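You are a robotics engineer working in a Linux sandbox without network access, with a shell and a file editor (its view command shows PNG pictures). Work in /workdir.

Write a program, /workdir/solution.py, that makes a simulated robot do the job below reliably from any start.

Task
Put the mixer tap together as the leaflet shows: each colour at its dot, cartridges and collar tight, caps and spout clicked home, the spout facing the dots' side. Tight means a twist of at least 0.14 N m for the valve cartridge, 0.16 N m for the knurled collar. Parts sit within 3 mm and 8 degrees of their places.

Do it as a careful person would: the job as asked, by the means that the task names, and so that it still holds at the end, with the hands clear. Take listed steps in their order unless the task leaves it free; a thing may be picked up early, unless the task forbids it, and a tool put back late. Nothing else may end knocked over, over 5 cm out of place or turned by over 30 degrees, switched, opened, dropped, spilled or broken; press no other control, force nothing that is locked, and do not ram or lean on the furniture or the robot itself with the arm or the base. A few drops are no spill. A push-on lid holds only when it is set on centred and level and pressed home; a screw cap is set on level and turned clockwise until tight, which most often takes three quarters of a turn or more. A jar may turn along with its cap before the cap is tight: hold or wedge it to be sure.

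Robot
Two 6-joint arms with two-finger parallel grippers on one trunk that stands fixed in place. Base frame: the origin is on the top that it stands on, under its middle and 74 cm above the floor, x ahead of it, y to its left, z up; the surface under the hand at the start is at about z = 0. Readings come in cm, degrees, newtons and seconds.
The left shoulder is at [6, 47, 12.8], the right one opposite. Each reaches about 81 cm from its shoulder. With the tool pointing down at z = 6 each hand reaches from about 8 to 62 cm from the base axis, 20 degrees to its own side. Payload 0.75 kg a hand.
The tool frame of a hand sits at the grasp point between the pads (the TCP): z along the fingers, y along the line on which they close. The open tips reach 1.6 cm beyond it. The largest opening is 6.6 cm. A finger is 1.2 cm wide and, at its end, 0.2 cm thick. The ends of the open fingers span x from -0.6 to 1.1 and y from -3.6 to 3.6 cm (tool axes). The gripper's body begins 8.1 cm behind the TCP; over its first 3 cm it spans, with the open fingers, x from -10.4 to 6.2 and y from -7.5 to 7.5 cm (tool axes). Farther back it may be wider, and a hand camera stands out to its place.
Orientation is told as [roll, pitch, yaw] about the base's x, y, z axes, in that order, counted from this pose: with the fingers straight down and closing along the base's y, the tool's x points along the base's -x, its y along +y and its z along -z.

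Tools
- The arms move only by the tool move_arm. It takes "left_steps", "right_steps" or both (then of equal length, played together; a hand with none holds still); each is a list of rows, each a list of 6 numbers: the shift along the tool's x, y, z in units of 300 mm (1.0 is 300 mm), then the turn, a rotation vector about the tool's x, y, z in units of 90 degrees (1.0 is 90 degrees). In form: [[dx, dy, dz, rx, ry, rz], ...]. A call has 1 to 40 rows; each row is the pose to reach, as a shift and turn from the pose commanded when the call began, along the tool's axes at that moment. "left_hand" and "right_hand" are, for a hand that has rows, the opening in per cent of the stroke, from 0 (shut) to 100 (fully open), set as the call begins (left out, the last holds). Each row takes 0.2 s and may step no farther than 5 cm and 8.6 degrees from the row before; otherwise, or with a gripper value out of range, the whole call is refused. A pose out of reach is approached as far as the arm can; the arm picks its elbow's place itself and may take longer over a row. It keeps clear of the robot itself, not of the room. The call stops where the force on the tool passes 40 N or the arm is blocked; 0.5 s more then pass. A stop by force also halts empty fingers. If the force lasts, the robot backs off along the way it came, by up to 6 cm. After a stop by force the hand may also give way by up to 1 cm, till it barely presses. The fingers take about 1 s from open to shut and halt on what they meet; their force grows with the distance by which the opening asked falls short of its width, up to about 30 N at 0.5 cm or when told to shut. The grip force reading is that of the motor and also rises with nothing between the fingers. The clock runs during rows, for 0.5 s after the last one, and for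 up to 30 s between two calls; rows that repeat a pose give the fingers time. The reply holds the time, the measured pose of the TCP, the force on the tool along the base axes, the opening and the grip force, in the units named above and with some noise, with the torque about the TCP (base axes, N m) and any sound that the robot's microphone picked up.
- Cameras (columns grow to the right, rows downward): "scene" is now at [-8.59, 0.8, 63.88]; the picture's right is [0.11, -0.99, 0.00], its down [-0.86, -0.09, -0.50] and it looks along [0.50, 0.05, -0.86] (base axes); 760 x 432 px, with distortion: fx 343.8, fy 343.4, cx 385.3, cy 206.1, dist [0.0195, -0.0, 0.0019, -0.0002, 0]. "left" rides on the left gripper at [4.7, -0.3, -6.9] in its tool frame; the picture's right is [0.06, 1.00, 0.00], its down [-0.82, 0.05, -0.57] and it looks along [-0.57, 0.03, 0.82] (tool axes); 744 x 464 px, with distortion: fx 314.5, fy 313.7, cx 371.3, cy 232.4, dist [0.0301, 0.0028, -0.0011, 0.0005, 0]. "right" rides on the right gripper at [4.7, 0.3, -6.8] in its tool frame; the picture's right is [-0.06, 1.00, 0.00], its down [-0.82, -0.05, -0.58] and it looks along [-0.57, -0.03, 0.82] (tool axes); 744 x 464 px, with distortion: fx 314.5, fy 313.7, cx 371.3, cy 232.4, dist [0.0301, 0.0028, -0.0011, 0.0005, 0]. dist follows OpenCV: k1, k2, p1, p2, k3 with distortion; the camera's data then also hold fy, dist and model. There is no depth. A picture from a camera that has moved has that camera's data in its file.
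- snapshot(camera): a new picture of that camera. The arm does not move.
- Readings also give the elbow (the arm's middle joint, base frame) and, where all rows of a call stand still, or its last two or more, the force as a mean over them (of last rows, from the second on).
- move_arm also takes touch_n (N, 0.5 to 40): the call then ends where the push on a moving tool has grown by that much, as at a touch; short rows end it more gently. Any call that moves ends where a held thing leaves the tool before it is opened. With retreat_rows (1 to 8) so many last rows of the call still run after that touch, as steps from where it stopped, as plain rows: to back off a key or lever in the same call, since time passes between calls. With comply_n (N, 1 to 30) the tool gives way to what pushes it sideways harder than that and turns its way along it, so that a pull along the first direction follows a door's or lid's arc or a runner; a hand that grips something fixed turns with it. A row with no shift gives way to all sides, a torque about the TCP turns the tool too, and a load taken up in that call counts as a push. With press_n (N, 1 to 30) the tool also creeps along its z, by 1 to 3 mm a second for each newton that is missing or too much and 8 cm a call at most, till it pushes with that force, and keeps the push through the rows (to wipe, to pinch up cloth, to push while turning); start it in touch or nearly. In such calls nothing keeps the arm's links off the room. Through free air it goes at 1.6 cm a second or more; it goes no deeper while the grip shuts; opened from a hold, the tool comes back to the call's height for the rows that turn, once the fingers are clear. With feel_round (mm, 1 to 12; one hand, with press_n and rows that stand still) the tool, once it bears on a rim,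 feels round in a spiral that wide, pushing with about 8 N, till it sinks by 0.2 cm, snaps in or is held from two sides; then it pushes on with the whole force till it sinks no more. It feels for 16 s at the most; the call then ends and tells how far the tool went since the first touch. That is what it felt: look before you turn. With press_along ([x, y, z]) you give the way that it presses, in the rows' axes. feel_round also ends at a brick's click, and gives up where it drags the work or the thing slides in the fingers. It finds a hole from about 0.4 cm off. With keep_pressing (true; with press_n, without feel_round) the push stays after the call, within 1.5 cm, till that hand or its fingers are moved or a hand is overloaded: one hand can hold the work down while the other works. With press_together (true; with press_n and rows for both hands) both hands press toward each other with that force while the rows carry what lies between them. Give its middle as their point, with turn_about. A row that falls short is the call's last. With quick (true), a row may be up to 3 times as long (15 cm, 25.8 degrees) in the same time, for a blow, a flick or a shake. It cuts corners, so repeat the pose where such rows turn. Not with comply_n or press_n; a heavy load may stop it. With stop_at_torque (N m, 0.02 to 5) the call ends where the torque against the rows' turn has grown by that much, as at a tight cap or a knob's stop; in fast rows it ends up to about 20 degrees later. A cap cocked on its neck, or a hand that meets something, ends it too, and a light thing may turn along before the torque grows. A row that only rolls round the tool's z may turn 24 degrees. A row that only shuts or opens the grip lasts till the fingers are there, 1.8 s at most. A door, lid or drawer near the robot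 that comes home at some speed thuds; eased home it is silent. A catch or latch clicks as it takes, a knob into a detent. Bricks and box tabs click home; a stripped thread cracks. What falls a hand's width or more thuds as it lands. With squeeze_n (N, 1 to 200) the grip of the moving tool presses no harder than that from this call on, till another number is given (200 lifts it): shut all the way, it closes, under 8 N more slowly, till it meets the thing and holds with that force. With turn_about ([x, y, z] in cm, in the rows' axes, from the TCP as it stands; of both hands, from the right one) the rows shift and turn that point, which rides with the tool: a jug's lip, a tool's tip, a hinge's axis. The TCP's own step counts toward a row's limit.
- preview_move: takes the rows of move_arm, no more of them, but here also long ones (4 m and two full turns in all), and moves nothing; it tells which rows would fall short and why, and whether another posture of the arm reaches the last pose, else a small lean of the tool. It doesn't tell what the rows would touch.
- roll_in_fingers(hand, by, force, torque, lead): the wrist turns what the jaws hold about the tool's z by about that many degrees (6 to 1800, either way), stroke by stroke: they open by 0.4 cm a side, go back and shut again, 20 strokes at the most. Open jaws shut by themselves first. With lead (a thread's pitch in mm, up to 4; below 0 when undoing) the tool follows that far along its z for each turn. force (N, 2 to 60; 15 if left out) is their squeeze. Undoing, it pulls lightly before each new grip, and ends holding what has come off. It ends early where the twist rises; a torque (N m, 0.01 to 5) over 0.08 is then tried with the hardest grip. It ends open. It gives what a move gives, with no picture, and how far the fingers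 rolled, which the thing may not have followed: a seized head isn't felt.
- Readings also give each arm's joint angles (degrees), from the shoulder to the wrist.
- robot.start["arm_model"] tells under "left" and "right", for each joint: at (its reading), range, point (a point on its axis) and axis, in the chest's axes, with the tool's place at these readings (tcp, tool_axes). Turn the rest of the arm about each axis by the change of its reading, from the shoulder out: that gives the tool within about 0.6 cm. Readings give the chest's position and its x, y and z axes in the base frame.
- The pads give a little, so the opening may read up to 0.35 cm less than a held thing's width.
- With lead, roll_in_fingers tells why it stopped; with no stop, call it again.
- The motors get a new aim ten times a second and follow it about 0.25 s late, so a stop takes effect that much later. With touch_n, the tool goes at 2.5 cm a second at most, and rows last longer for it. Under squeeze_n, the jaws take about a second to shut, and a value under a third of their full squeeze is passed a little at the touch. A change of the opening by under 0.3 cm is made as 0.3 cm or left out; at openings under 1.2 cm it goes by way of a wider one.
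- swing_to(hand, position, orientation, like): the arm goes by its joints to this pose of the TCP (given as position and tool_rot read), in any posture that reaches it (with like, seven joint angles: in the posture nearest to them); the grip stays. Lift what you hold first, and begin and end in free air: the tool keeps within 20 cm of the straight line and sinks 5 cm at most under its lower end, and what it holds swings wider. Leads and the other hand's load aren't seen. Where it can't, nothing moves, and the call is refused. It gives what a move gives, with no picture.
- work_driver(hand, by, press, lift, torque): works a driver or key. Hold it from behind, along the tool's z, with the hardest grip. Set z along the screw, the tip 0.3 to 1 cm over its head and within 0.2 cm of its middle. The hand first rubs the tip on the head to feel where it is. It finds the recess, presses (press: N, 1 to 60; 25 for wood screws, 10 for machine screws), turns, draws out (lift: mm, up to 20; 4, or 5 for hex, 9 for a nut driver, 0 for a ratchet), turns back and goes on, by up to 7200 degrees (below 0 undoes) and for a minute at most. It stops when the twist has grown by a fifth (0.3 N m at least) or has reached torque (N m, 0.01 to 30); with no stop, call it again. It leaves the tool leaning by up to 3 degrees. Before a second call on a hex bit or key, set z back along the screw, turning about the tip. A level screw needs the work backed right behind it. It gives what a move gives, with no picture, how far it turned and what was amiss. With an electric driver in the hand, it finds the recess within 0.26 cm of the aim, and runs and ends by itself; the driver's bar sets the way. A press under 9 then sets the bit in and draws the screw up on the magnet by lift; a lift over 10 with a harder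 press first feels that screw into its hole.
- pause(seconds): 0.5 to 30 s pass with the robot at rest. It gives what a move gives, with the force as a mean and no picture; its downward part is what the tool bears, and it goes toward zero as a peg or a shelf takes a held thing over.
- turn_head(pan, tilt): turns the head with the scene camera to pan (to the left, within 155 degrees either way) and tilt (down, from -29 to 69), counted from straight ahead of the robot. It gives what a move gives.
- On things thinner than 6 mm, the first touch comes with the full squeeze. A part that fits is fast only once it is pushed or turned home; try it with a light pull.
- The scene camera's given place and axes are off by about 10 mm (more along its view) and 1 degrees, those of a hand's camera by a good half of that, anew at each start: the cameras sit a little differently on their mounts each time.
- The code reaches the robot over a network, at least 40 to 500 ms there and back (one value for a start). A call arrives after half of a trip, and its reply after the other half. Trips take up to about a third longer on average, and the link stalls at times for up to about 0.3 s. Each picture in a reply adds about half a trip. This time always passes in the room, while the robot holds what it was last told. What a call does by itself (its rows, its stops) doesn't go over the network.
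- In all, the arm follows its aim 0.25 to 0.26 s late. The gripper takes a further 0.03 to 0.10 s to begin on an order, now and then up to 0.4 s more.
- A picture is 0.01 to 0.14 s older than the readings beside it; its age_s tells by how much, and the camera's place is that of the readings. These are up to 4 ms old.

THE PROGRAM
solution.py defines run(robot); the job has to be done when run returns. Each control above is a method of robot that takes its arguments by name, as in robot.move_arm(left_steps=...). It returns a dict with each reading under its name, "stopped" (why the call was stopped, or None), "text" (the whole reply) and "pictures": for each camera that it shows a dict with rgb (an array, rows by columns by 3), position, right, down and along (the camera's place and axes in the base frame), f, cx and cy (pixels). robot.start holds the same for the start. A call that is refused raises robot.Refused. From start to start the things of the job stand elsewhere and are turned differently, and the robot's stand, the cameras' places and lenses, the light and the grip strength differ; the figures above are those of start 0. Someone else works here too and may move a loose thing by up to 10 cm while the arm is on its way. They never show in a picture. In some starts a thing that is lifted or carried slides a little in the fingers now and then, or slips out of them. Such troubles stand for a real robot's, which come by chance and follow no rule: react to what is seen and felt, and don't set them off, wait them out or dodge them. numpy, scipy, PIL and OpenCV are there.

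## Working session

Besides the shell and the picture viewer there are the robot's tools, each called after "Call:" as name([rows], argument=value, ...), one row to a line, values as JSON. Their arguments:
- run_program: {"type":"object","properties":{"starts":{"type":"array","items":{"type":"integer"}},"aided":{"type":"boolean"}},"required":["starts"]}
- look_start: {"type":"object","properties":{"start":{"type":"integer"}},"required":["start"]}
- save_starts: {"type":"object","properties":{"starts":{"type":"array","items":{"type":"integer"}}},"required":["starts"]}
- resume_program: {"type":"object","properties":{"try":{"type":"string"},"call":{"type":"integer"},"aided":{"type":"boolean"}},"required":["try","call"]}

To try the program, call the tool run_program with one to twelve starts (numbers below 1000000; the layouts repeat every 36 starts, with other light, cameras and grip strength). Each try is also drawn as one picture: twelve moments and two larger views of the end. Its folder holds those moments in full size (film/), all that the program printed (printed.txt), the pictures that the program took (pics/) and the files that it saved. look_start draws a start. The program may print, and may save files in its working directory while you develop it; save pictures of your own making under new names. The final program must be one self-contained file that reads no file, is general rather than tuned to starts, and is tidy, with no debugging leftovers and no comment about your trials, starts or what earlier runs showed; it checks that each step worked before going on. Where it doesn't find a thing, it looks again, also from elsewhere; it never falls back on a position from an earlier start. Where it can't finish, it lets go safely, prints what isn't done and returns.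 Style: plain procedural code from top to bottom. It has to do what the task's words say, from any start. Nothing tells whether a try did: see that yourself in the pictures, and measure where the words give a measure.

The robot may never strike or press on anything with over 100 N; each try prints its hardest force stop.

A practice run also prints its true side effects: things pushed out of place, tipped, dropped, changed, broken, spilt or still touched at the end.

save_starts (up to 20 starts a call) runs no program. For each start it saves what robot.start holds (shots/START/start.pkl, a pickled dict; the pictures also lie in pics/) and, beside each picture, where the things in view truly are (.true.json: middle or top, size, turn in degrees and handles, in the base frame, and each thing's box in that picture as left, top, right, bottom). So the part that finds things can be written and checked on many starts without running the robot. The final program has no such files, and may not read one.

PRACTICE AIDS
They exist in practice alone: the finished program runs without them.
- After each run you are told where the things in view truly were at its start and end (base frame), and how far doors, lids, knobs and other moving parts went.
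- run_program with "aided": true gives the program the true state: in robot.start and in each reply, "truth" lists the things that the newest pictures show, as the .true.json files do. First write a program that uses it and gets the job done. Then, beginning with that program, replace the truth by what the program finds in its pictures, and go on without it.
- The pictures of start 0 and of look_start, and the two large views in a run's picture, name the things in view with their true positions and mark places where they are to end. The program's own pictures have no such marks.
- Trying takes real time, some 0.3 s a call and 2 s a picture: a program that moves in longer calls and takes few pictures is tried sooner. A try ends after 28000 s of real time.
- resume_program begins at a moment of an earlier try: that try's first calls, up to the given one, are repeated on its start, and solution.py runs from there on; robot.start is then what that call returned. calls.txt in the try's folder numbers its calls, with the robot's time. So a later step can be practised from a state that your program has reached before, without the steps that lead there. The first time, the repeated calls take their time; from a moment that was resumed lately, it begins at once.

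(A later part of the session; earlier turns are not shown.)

```bash
cd /workdir; cat src/e_move.py src/e_plan.py
```

```text
# ---------------------------------------------------------------- moving

SOUNDS = []


def read_tool(hand, reply):
    R = Rotation.from_euler('xyz', reply[hand + '_tool_rot'], degrees=True).as_matrix() @ DOWN
    return frame(R, reply[hand + '_position'])


def take_readings(hand, reply):
    arm = ARM[hand]
    arm['q'] = inverse(hand, read_tool(hand, reply))
    arm['width'] = reply[hand + '_gripper_width']
    arm['force'], arm['torque'] = np.array(reply[hand + '_ft_force']), np.array(reply[hand + '_wrist_torque'])
    SOUNDS.extend(re.findall('snap|pop', ' '.join(re.findall('^heard.*', reply['text'], re.MULTILINE))))


def clicked():
    """Whether the part at hand has snapped home and not popped out since."""
    return SOUNDS[-1:] == ['snap']


def send(robot, hand, steps, **options):
    """One call of move_arm. Returns whether it ran to its end."""
    reply = robot.move_arm(**{hand + '_steps': steps}, **options)
    take_readings(hand, reply)
    load = ARM[hand]['load']
    if load and ('left the tool' in reply['text'] or ARM[hand]['width'] < 0.3 * load['width']):
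        note('  DROPPED', load['name'], (tips(hand) @ load['held'])[:3, 3], ARM[hand]['width'], DEBUG['calls'])  # DEBUG
        load['pose'] = shifted(load['pose'], (tips(hand) @ load['held'] - load['pose'])[:3, 3] * [1, 1, 0])
        load['lost'], ARM[hand]['load'] = True, None
    if reply['stopped'] or 'out of reach' in reply['text']:
        note('STOP', hand, [l for l in reply['text'].splitlines() if not l.startswith(('left_', 'right_', 'time', 'chest', 'head'))])  # DEBUG
        ARM[hand]['command'] = ARM[hand]['q']
        return False
    return ARM[hand]['load'] is load


def drive(robot, hand, aims):
    """Send the motors through these joint angles, in rows of a size that the robot takes."""
    commands = [ARM[hand]['command']]
    for aim in aims:
        old, new = forward(hand, np.array([commands[-1], aim]))[0]
        rows = int(max(length(new[:3, 3] - old[:3, 3]) / 4.2, length(rotvec(new @ np.linalg.inv(old))) / 7.6)) + 1
        commands += list(np.linspace(commands[-1], aim, rows + 1)[1:])
    poses = forward(hand, np.array(commands))[0]
    for first in range(0, len(poses) - 1, 40):
        steps = np.linalg.inv(poses[first]) @ poses[first + 1:first + 41]
        if not send(robot, hand, np.c_[steps[:, :3, 3] / 30, rotvec(steps) / 90].tolist()):
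            return False
    ARM[hand]['command'] = commands[-1]
    return True


def leads(hand, q):
    """How far each motor's aim has to lead its joint: by the sag under the weight, and either way by the friction."""
    upper, fore, roll, wrist = np.sin(np.radians([q[1] + ELBOW_BEND, q[1] + q[2], q[3], q[4]]))
    weight = 1.27 if ARM[hand]['load'] and ARM[hand]['load']['name'] == 'spout' else 1
    return (weight * np.array([0, -0.82 * upper - 0.62 * fore, -0.5 * fore, 0.5 * fore * roll * wrist, 0, 0]),
            np.array([0.18, 0.42 + 0.68 * abs(upper), 0.43, 0.12, 0.19, 0.16]))


def follow(robot, hand, path):
    """Bring the joints through these angles, and leave them at ease, so that they don't creep on."""
    at, way, aims = ARM[hand]['q'].copy(), np.zeros(6), []
    for q in path:
        moves = np.abs(q - at) > 0.09
        way, at = np.where(moves, np.sign(q - at), way), np.where(moves, q, at)
        sag, friction = leads(hand, at)
        aims.append(at + sag + way * friction)
    q0 = ARM[hand]['q']  # DEBUG
    done = drive(robot, hand, aims + [aims[-1]] * 2 + [at + sag])
    DEBUG.setdefault('moves', []).append((hand, q0, at, way, ARM[hand]['q'], len(path), ARM[hand]['load'] and ARM[hand]['load']['name'], DEBUG['calls']))  # DEBUG
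    return done


def anchor(robot, hand):
    """Rows count from the commanded pose, which can't be read and drifts; a swing to where the hand is makes it known."""
    aim = ARM[hand]['q'] + leads(hand, ARM[hand]['q'])[0]
    T = forward(hand, aim)[0]
    orientation = Rotation.from_matrix(T[:3, :3] @ DOWN).as_euler('xyz', degrees=True)
    with suppress(robot.Refused):
        take_readings(hand, robot.swing_to(hand=hand, position=T[:3, 3].tolist(), orientation=orientation.tolist(),
                                           like=np.insert(aim, 2, 0).tolist()))
        ARM[hand]['command'] = aim
    if ARM[hand]['command'] is not aim: note('  ANCHOR REFUSED', hand, aim)  # DEBUG


def straight(hand, start, goal, step):
    """Joint angles along the straight way between two fingertip frames."""
    move = np.r_[goal[:3, 3] - start[:3, 3], rotvec(goal @ np.linalg.inv(start))]
    share = np.linspace(0, 1, int(max(length(move[:3]) / step, length(move[3:]) / 6)) + 2)[1:, None]
    R = Rotation.from_rotvec(share * move[3:], degrees=True).as_matrix() @ start[:3, :3]
    return joints_for(hand, frame(R, start[:3, 3] + share * move[:3]))


def sweep(start, goal, step=6.0):
    return np.linspace(start, goal, int(np.abs(goal - start).max() / step) + 2)[1:]


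def slide(robot, hand, goal, step=0.6):
    """Move straight. The elbow and the wrist are finer than the shoulder, so they take over its smallest moves."""
    path = straight(hand, tips(hand), goal, step)
    ways = tips(hand, path[-1] + 0.01 * np.eye(6))[:, :3, 3] - tips(hand, path[-1])[:3, 3]
    for joint in (0, 1):
        spared = path[:, joint] - ARM[hand]['q'][joint]
        if np.abs(spared).max() < 0.27:
            path[:, joint] -= spared
            path[:, 2:5] += np.outer(spared, np.linalg.lstsq(ways[2:5].T, ways[joint], rcond=0.1)[0])
    return follow(robot, hand, path)


def settle(robot, hand, goal, within):
    """Move straight, and again if need be, till the fingertips are that close to the goal as seen from above."""
    for _ in range(5):
        if not slide(robot, hand, goal, 0.5):
            return False
        if length((tips(hand) - goal)[:2, 3]) < within:
            break
    return True


def lower(robot, hand, goal):
    """Move down gently, and again if the height isn't right. Returns how far above the goal the hand is held up."""
    for attempt in range(4):
        if not slide(robot, hand, goal, 0.3):
            return np.inf
        short = (tips(hand) - goal)[2, 3]
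        DEBUG['shorts'] = DEBUG.get('shorts', [])[:attempt] + [round(short, 2)]  # DEBUG
        if not 0.12 < abs(short) < 0.7 or short > 0 and attempt == 2:
            break
    return short


def wriggle(robot, hand, goal, radius):
    """Move straight, while the wrist leads the fingertips round in small circles."""
    path = straight(hand, tips(hand), goal, 0.025)
    circles = turn(2, 50 * np.arange(len(path)))[:, :2, 0] / [np.sin(np.radians(path[0, 4])), 1]
    path[:-1, 3:5] += np.degrees(radius / HAND_LENGTH) * circles[:-1]
    return follow(robot, hand, path)


def feel_height(robot, hand, touching):
    """Touch a level surface lightly. Returns how much higher the fingertips meet it than at the expected frame."""
    for depth in (0.3, 0.6, 0.9):
        slide(robot, hand, shifted(touching, -depth * UP), 0.3)
        height = (tips(hand) - touching)[2, 3]
        if height + depth > 0.28:
            break
    note('  felt %.2f' % height, depth, ARM[hand]['force'])  # DEBUG
    return height


def relax(robot, hand):
    drive(robot, hand, [ARM[hand]['q'] + leads(hand, ARM[hand]['q'])[0]])


def jaws(robot, hand, width, squeeze=200):
    return send(robot, hand, [[0] * 6], squeeze_n=squeeze, **{hand + '_hand': 100 * min(width / FULL_OPENING, 1)})


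def aloft(hand, reach, bearing, height, heading, pitch):
    """Joint angles for a pose that is told from the shoulder, alike for both arms."""
    place = shoulder(hand) * [1, 1, 0] + reach * turn(2, SIDE[hand] * bearing)[:, 0] + height * UP
    return joints_for(hand, tip_frame(place, SIDE[hand] * (bearing + heading), pitch))


# ---------------------------------------------------------------- keeping clear of things

def block(low, high, spacing):
    """Points that fill a box."""
    axes = [np.linspace(a, b, int((b - a) / spacing) + 2) for a, b in zip(low, high)]
    return np.stack(np.meshgrid(*axes), -1).reshape(-1, 3)


def filling(shape, spacing):
    """Points that fill a shape's solids."""
    points = []
    for s in shape:
        radius = s['radii'][0]
        box = block((-radius, -radius, 0), (radius, radius, s['height']), spacing)
        box[:, :2] *= (np.abs(box[:, :2]).max(1) / np.maximum(length(box[:, :2]), 1e-6))[:, None]
        points.append(carry(s['T'], box))
    return np.concatenate(points)


def furnish():
    """Note what stands still, and the bounds beyond which walls may begin."""
    leaflet, tap = WORLD['leaflet'], WORLD['tap']
    robot_body = [solid(0, 1, 5.5), solid(1, 60, 6.2)]
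    for hand in SIDE:
        base = [solid(0, 1.5, 11.1), solid(1.5, 13, 10.6), solid(13, 20, 6.5)]
        robot_body += moved(base, frame(p=shoulder(hand) * [1, 1, 0]))
    stands = [carry(thing['pose'], block((-2.7, -2.7, 0), (2.7, 2.7, 2.6), 0.5))
              for thing in WORLD['things'] if thing['name'] == 'spout']
    WORLD['fixtures'] = np.concatenate(stands + [
        carry(tap, block(*BOARD, 0.5)), carry(tap, block((-2.9, -10.6, 2.4), (2.9, 10.6, 4.4), 0.5)),
        carry(tap, block((-1.5, -14.2, 0), (1.5, 14.2, 0.7), 0.5)), carry(tap, filling(SHAPES['bosses'], 0.4)),
        carry(WORLD['rack'], block(*RACK, 0.3)), carry(leaflet, block((-SHEET[0] - 0.3, 0, -0.6), SHEET + [0.3, 1, 0], 0.6)),
        filling(robot_body, 1.2)])
    places = np.array([thing['pose'][:3, 3] for thing in WORLD['things']])
    WORLD['bounds'] = [max(places[:, 0].max() + 6, leaflet[0, 3] + 18), max(places[:, 1].max() + 9, 57),
                       max(9 - places[:, 1].min(), 62)]


def obstacles(without=None):
    """Points on everything but the given thing: the fixtures, the parts, and a hand that holds one of them."""
    parts = [carry(thing['pose'], filling(SHAPES[thing['name']], 0.3)) for thing in WORLD['things'] if thing is not without]
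    hands = [carry(tips(hand), np.r_[HAND_BODY, finger_points(ARM[hand]['width'])[:, :3]])
             for hand in SIDE if ARM[hand]['load'] and ARM[hand]['load'] is not without]
    return cKDTree(np.concatenate([WORLD['fixtures']] + parts + hands))


def finger_points(opening):
    """Points on both fingers in the fingertips' frame, each with the distance that counts as a touch."""
    return np.array([[x, side * (opening / 2 + y), -d, 0.15 + 0.08 * taper]
                     for d in np.r_[0:3:0.5, 3:13:1.0] for taper in [min(d, 8.8)] for side in (-1, 1)
                     for x in np.linspace(max(-0.5 - 0.37 * d, -3.4), 0.5 + 0.2 * taper, 3) for y in (0, 0.2 + 0.45 * taper)])


HAND_BODY = np.concatenate([block(low, high, 1.8) for low, high in [
    ((-2.9, -5.4, -12.1), (2.1, 5.4, -8.9)), ((3.8, -2.2, -11.1), (5.8, 2.2, -8.9)),
    ((-11.4, -2.5, -16.1), (-3, 2.5, -11.1)), ((-4.2, -3.8, -21), (3.4, 3.8, -13.5))]])


def distance_to_room(points, room, most):
    ahead, left, right = WORLD['bounds']
    return np.min([room.query(points, distance_upper_bound=most)[0], ahead - points[..., 0],
                   left - points[..., 1], right + points[..., 1]], 0)


def gaps(hand, q, opening, room, load=np.zeros((0, 3))):
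    """The room that is left round the arm, the hand and the points of its load, for each set of joint angles."""
    T, fingers = tips(hand, q), finger_points(opening)
    body, elbow = carry(T, HAND_BODY), forward(hand, q)[1]
    forearm = np.linspace(elbow, T[..., :3, 3] - 21.6 * T[..., :3, 2], 5, axis=-2)
    return np.concatenate([distance_to_room(carry(T, fingers[:, :3]), room, 3) - fingers[:, 3],
                           np.minimum(distance_to_room(body, room, 3.5), body[..., 2] + 0.2) - 0.8,
                           distance_to_room(carry(T, load), room, 2.5) - 0.2,
                           distance_to_room(forearm, room, 7) - 4.5], -1).min(-1).clip(None, 2)


def strain(hand, frames):
    """How awkward it is for an arm to bring its fingertips to these frames; infinite where it can't."""
    q, lean = joints_for(hand, frames), np.degrees(np.arccos(np.clip(-frames[..., 2, 2], -1, 1)))
    spare = np.minimum(q - JOINT_LOW, JOINT_HIGH - q) / [6, 10, 15, 30, 15, 40]
    cost = (np.maximum(1 - spare, 0) ** 2).sum(-1) + (lean / 45) ** 2 + (q[..., 3] / 120) ** 2 + (q[..., 5] / 200) ** 2
    return np.where(in_range(q) & (lean < 57) & (np.abs(frames[..., 2, 1]) < 0.18), cost, np.inf)


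def backed(T, cm):
    return T @ frame(p=[0, 0, -cm])


def visit_cost(hand, frames, opening, room, extra=0.0, most=24, limit=np.inf):
    """The cost of coming to each frame, along the tool's axis or from above. Only the cheapest few are checked and count."""
    stages = np.array([frames, backed(frames, 2), backed(frames, HOVER), shifted(frames, LIFT * UP)])
    rough, cost = strain(hand, stages).max(0) + extra, np.full(len(frames), np.inf)
    best = [k for k in np.argsort(rough)[:most] if rough[k] < limit]
    if best:
        gap = gaps(hand, joints_for(hand, stages[:, best]), opening, room).min(0)
        cost[best] = rough[best] + np.where(gap > 0.1, 5 * np.maximum(1 - gap / 1.3, 0) ** 2, np.inf)
    return cost


def raised(hand, q, height):
    """The joint angles with the fingertips at least that high, and drawn in as far as that needs."""
    T = tips(hand, q)
    inward = (shoulder(hand) - T[:3, 3]) * [1, 1, 0]
    shifts = max(height - T[2, 3], 0) * UP + np.arange(0, 20, 2)[:, None] * inward / length(inward)
    choices = joints_for(hand, shifted(T, shifts))
    return choices[in_range(choices, 0.5).argmax()] if in_range(choices, 0.5).any() and T[2, 3] < height else q


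def route(hand, goal, opening, room, load):
    """The lowest way to the joint angles that keeps well clear of everything: its corners, and whether it is free."""
    start, routes = ARM[hand]['q'], []
    vias = [[raised(hand, start, height), raised(hand, goal, height)] for height in (0, 6, 9, 12, 15, 19, 23, 26)]
    vias += [[via[0], aloft(hand, *middle), via[1]] for via in vias[2::2] for middle in WAYPOINTS]
    for via in vias:
        corners = [start] + via + [goal]
        q = np.concatenate([sweep(a, b, 1.5) for a, b in zip(corners, corners[1:])])
        T, gap = tips(hand, q), gaps(hand, q, opening, room, load)
        gap = np.minimum(gap, carry(T, np.r_[load, [[0, 0, 0]]])[..., 2].min(-1))
        ends = np.minimum(length(T[:, :3, 3] - T[0, :3, 3]) / 5 + gap[0], length(T[:, :3, 3] - T[-1, :3, 3]) / 5 + gap[-1])
        lack = np.maximum(np.minimum(ends - 0.3, 1.9) - gap, 0)
        routes.append((np.sum(lack ** 3), corners[1:], np.all((gap > 0) | (lack < 0.3))))
        DEBUG['lack'] = routes[-1] is min(routes, key=lambda r: r[0]) and (lack.max(), gap[lack.argmax()]) or DEBUG['lack']  # DEBUG
        if lack.max() == 0:
            break
    return min(routes, key=lambda r: r[0])[1:]


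# ---------------------------------------------------------------- choosing grips and ways

def tips_over(name):
    return 'cartridge' in name or name == 'shroud'


def grips(name):
    """The ways to hold a thing, each with the fingertips' frame in the thing's and a rank: 0 if it can be fitted from
    that grip, 1 if it can only be put elsewhere, 2 if that is a makeshift for tight places."""
    part, found = PARTS[name], []

    def add(rank, point, heading, pitch, width, cost, room=1.4, bite=0.3):
        found.append({'T': backed(tip_frame(point, heading, pitch), -bite), 'heading': heading, 'width': width,
                      'opening': min(width + room, FULL_OPENING), 'rank': rank, 'cost': cost})
    if name == 'spout':
        for heading in (0, 180):
            for pitch in range(-55, 46, 5):
                add(0, arch(75), heading, pitch, part['width'], 0, bite=1.0)
        return found
    for pitch in range(-180, 180, 5) if tips_over(name) else range(-55, 46, 5):
        rise = (0.3 + 0.3 * abs(np.sin(np.radians(pitch)))) * UP
        point, heading = part['tip'] * UP + rise, 45 * (name == 'handle')
        if name == 'handle' and abs(pitch) > 15:
            add(1, 0.6 * UP + rise, 0, pitch, 5.5, 1)
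        elif pitch % 10 == 0 or abs(pitch) > 30:
            add(int(abs(pitch) > 10), point, heading, pitch, part['width'], abs(pitch) / 40 * (abs(pitch) <= 10))
            for skew in (0,) if 'cartridge' in name or abs(pitch) > 55 else (-5, 0, 5):
                add(2, point, heading + skew, pitch, part['width'], 1, room=0.7)
        if 'cartridge' in name and abs(pitch) <= 90:
            add(2, 4.4 * UP, 0, pitch, 0.8, 1, room=0.8)
        if 'cartridge' in name and abs(pitch) >= 90:
            add(2, 0.15 * UP, 0, pitch, 1.8, 2, room=0.8)
        if 'cartridge' in name and abs(pitch) == 90:
            add(2, 1.8 * UP, 0, pitch, part['width'], 4, room=0.8, bite=-0.3)
        for heading in [*range(-30, 31, 15), *range(150, 211, 15)] if name == 'handle' and pitch % 10 == 5 else ():
            add(2, [2.4, 0, 0.45] + rise, heading, pitch, 1.1, 2, room=1.0)
        for heading in (90, -90) if name == 'base ring' and pitch % 10 == 5 else ():
            add(2, point + [1.95, 0, 0], heading, pitch, 0.7, 2, room=1.0)
    return found


def symmetries(name):
    return yawed({'handle': range(0, 360, 90), 'spout': [0]}.get(name, range(0, 360, 15)))


def fitting(hand, boss, name, grip, room):
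    """The cost of fitting a thing from this grip, and the thing's turn about its boss as it goes on."""
    part = PARTS[name]
    if name == 'spout':
        turns = np.arange(0, 360, 10)
        frames = shifted(WORLD['tap'] @ yawed(turns), (part['release'] + 1.6) * UP) @ grip['T']
        cost = visit_cost(hand, frames, grip['opening'], room, np.abs(turns - 180) / 180)
        return cost.min(), turns[cost.argmin()]
    if (hand, boss) not in WORLD['seats']:
        return np.inf, 0
    angle = SIDE[hand] * WORKING_HEADING - grip['heading']
    heights = np.outer([part['release'], part['rims'][0] + ENTRY], UP)
    return strain(hand, shifted(WORLD['seats'][hand, boss] @ yawed(angle), heights) @ grip['T']).max(), angle


def resting_places(name, boss, room):
    """Free places on the table, each with the cost of getting the thing on from there to its boss: first upright ones;
    then, for a thing that can't be stood up from where it lies, ones on its side; last, ones upside down."""
    spots = TABLE[::8, ::8][open_table()[::8, ::8]]
    free = room.query(spots + UP)[0] - max(length(filling(SHAPES[name], 1)[:, :2]))
    keep = (free > 1.8) & (spots[:, 0] > 8) & (spots[:, 0] < 50) & (np.abs(spots[:, 1]) < 42)
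    spots, crowding = spots[keep], 3 * np.maximum(1 - free[keep] / 5, 0) ** 2
    onward = np.full(len(spots), np.inf)
    for hand in [hand for hand in SIDE if (hand, boss) in WORLD['seats']]:
        frames = tip_frame(spots + (PARTS[name]['tip'] + HOVER) * UP, SIDE[hand] * WORKING_HEADING)
        onward = np.minimum(onward, np.maximum(strain(hand, frames), strain(hand, shifted(frames, -HOVER * UP))) * 2)
    ready, turns = np.isfinite(onward), symmetries(name)
    onward[~ready] = 8 + 0.2 * cKDTree(spots[ready]).query(spots[~ready])[0]
    places, costs = (frame(p=spots)[:, None] @ turns).reshape(-1, 4, 4), np.repeat(onward + crowding, len(turns))
    yield places, costs
    if tips_over(name):
        lying = (frame(p=spots[crowding < 0.5])[:, None] @ resting_poses(name)[:24:2]).reshape(-1, 4, 4)
        frames, opening = lying @ tip_frame((PARTS[name]['tip'] + 0.35) * UP, 180, 40), PARTS[name]['width'] + 1.8
        righting = np.min([visit_cost(hand, frames, opening, room, most=200) for hand in SIDE], 0)
        yield (lying[:, None] @ yawed([0, 180])).reshape(-1, 4, 4), np.repeat(righting + 8, 2)
    if name == 'shroud':
        yield places @ resting_poses(name)[-1], costs + 16


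def plan(thing, boss):
    """The best next move for a thing: a hand, a grip, the turn of the thing within its symmetry, and either nothing more,
    to fit it at once, or a place on the table from where it can be taken better."""
    name, room, picks = thing['name'], obstacles(thing), []
    turns, best, on_table = symmetries(name), {'cost': np.inf}, thing['pose'][2, 3] < 4
    for rank, good_enough in enumerate([RELAY_COST, 3 * RELAY_COST, np.inf]):
        for hand in SIDE:
            for grip in [grip for grip in grips(name) if grip['rank'] == rank]:
                frames = thing['pose'] @ turns @ grip['T']
                cost = visit_cost(hand, frames, grip['opening'], room, grip['cost'] + setbacks(thing, hand, frames), limit=best['cost'])
                if cost.min() < best['cost']:
                    picks.append({'cost': cost.min(), 'hand': hand, 'grip': grip, 'turn': turns[cost.argmin()], 'place': None})
                    onward, angle = fitting(hand, boss, name, grip, room) if rank == 0 and on_table else (np.inf, 0)
                    best = min(best, dict(picks[-1], cost=cost.min() + onward, angle=angle), key=lambda move: move['cost'])
        for places, onward in resting_places(name, boss, room) if rank and name != 'spout' else ():
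            for move in sorted(picks, key=lambda move: move['cost']):
                allowed = best['cost'] - RELAY_COST - move['cost']
                worth, grip = onward < allowed, move['grip']
                if worth.any():
                    cost = visit_cost(move['hand'], places[worth] @ grip['T'], grip['opening'], room, onward[worth], 60, allowed)
                    if cost.min() < allowed:
                        best = dict(move, cost=RELAY_COST + move['cost'] + cost.min(), place=places[worth][cost.argmin()])
            if 'hand' in best:
                break
        if best['cost'] < good_enough:
            return best
    return None


def plan_swivel(spout, angle):
    """The hand and the grip that can turn the fitted spout farthest toward that angle, and by how much."""
    room, angles, choices = obstacles(spout), np.linspace(0, angle, int(abs(angle) / 10) + 2), []
    for hand in SIDE:
        for grip in grips('spout'):
            cost = np.maximum.accumulate(visit_cost(hand, spout['pose'] @ yawed(angles) @ grip['T'], grip['opening'], room))
            cost += np.abs(angle - angles) / 10 + 3 * (angles != angle) + setbacks(spout, hand, spout['pose'] @ grip['T'][None])
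            choices.append({'cost': cost.min(), 'hand': hand, 'grip': grip, 'turn': np.eye(4), 'angle': angles[cost.argmin()]})
    return min([move for move in choices if np.isfinite(move['cost'])], key=lambda move: move['cost'], default=None)


def viewpoints(hand, point):
    """Two postures in which a hand's camera looks down aslant at a point, from different sides."""
    headings, pitches, away = [values.ravel() for values in np.meshgrid(np.arange(0, 360, 10), [-40, -48, -56], [15, 17.5, 20, 23])]
    eyes = point - away[:, None] * turn(2, headings)[..., 0] + 8.5 * UP
    frames = tip_frame(eyes, headings, pitches) @ frame(p=ARM[hand]['tips'][:3, 3] - ARM[hand]['mount'][:3, 3])
    cost = strain(hand, frames) + away / 4
    gap = gaps(hand, joints_for(hand, frames[np.isfinite(cost)]), FULL_OPENING, obstacles())
    cost[np.isfinite(cost)] += np.where(gap > 0.7, 2 * (2 - gap), np.inf)
    pairs = cost[:, None] + cost + 12 * np.cos(np.radians(headings[:, None] - headings)) ** 2
    best = sorted(np.unravel_index(pairs.argmin(), pairs.shape), key=lambda k: -cost[k])
    return list(joints_for(hand, frames[best])) if np.isfinite(pairs.min()) else []


def setbacks(thing, hand, frames):
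    """An extra cost for grips like those that failed on this thing where it lies."""
    cost = np.zeros(len(frames))
    for other, T in thing.get('failed', []):
        near = np.exp(-(length((frames - T)[:, :3, 3]) / 1.5) ** 2)
        cost += near * (2 + 5 * (other == hand) * np.exp(-(length(rotvec(frames @ np.linalg.inv(T))) / 20) ** 2))
    return cost
```

```bash
cd /workdir; cat st.sh; . ./st.sh; st 056_start115 11 220; ls; ls tries 2>/dev/null | tail -15
```

```text
st () 
{ 
    awk -v a="== step $2 " -v b="== step" 'index($0,a)==1{f=1;next} f&&index($0,b)==1{exit} f' runs/$1/notes.txt | grep -v "route" | cut -c1-${3:-130}
}
blue cap blue left [ 8.92 22.76] cost 4.7 head -135 pitch -20 w 1.8 ('relay', array([42. , -5.6,  0. ]))
  locate [0.1  0.05 0.  ] 0.65
  locate [ 0.02 -0.02  0.  ] 0.67
  at [-0.04 -0.    0.02]
  shut 1.66
blue cap blue right [42.  -5.6] cost 0.0 head 45 pitch 0 w 1.8 
  locate [0.18 0.47 0.  ] 0.01
  FAILED [41.88 -5.6   5.32] 
  found again [-29.5   30.58   0.  ]
blue cap blue left [12.5  24.98] cost 4.5 head -135 pitch -10 w 1.8 ('relay', array([39.6, -3.2,  0. ]))
  locate [ 0.16 -0.12  0.  ] 0.44
  locate [-0.04  0.    0.  ] 0.41
  at [0.01 0.03 0.02]
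  shut 1.79
  in hand [0. 0. 0.] 0.92 w 1.79 
blue cap blue right [39.6 -3.2] cost 0.0 head 45 pitch 0 w 1.8 
  locate [-0.16  0.36  0.  ] 0.47
  locate [ 0.1  -0.06  0.  ] 0.39
  at [ 0.05 -0.03  0.05]
  shut 1.12
  FAILED [39.52 -2.93  0.32] 
blue cap blue right [39.54 -2.9 ] cost 2.1 head 90 pitch 0 w 1.8 
  locate [-0.65 -0.46  0.  ] 0.48
  locate [0.02 0.08 0.  ] 0.41
  at [0.03 0.02 0.08]
  shut 1.72
  in hand [0. 0. 0.] 0.77 w 1.72 
  down 10.54 [0. 0.] [-0.01  0.    0.  ] [-0.07  0.05  0.4 ] [-0.1  0.6  4.2] 0.4 0.4 0.4
  in hand [0. 0. 0.] 0.88 w 1.69 
  down 10.54 [-0.06  0.05] [0.02 0.04 0.01] [-0.03  0.03  0.19] [-1.5 -2.4 -1.7] 0.21 0.19 0.19
  last 
  placed 
  press 0.5 [ 0.04  0.09 -0.16] [1.9 3.3 1.4] [-0.14  0.05  0.04]
  press 0.9 [ 0.08  0.09 -0.44] [1.1 2.3 1.7] [-0.15  0.08 -0.01]
  press 1.3 [ 0.03  0.03 -0.64] [0.8 2.2 8.3] [-0.22  0.11  0.  ]
  press 1.7 [ 0.03  0.04 -0.64] [ 0.2  0.1 12.3] [-0.28  0.11  0.07]
  press 2.1 [ 0.03  0.04 -0.64] [-0.4 -0.2 16.1] [-0.28  0.16  0.  ]
  press 2.5 [ 0.04  0.05 -0.64] [-1.8 -2.7 19.2] [-0.33  0.2   0.07]
  press 2.9 [ 0.04  0.05 -0.65] [-3.7 -5.6 24.5] [-0.4   0.24  0.02]
  press 3.3 [ 0.05  0.05 -0.66] [-3.5 -5.9 30.5] [-0.46  0.3   0.03]
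  placed 
blue cap blue right [28.95 -9.47] cost 5.6 head 59 pitch 0 w 1.8 ('relay', array([42. , -5.6,  0. ]))
  locate [-0.05 -0.23  0.  ] 0.20
  FAILED [28.93 -9.58 15.6 ] 
  found again [ 36.78 -31.03 -10.37]
__pycache__
an.py
ba.py
build.sh
dev.py
exp
final.sh
fing.py
fing2.py
fr.py
geo.py
kin.py
lg.py
lm.py
meas.py
mkcal.py
pics
plot.py
runs
shots
show_ba.py
showlog.py
solution.py
src
st.sh
start0
t1.py
t10.py
t11.py
t12.py
t13.py
t14.py
t15.py
t16.py
t17.py
t18.py
t19.py
t2.py
t20.py
t21.py
t22.py
t23.py
t24.py
t25.py
t26.py
t27.py
t28.py
t29.py
t3.py
t30.py
t31.py
t32.py
t33.py
t34.py
t35.py
t36.py
t37.py
t38.py
t39.py
t4.py
t40.py
t41.py
t5.py
t6.py
t7.py
t8.py
t9.py
tmp
tools_mont.py
```

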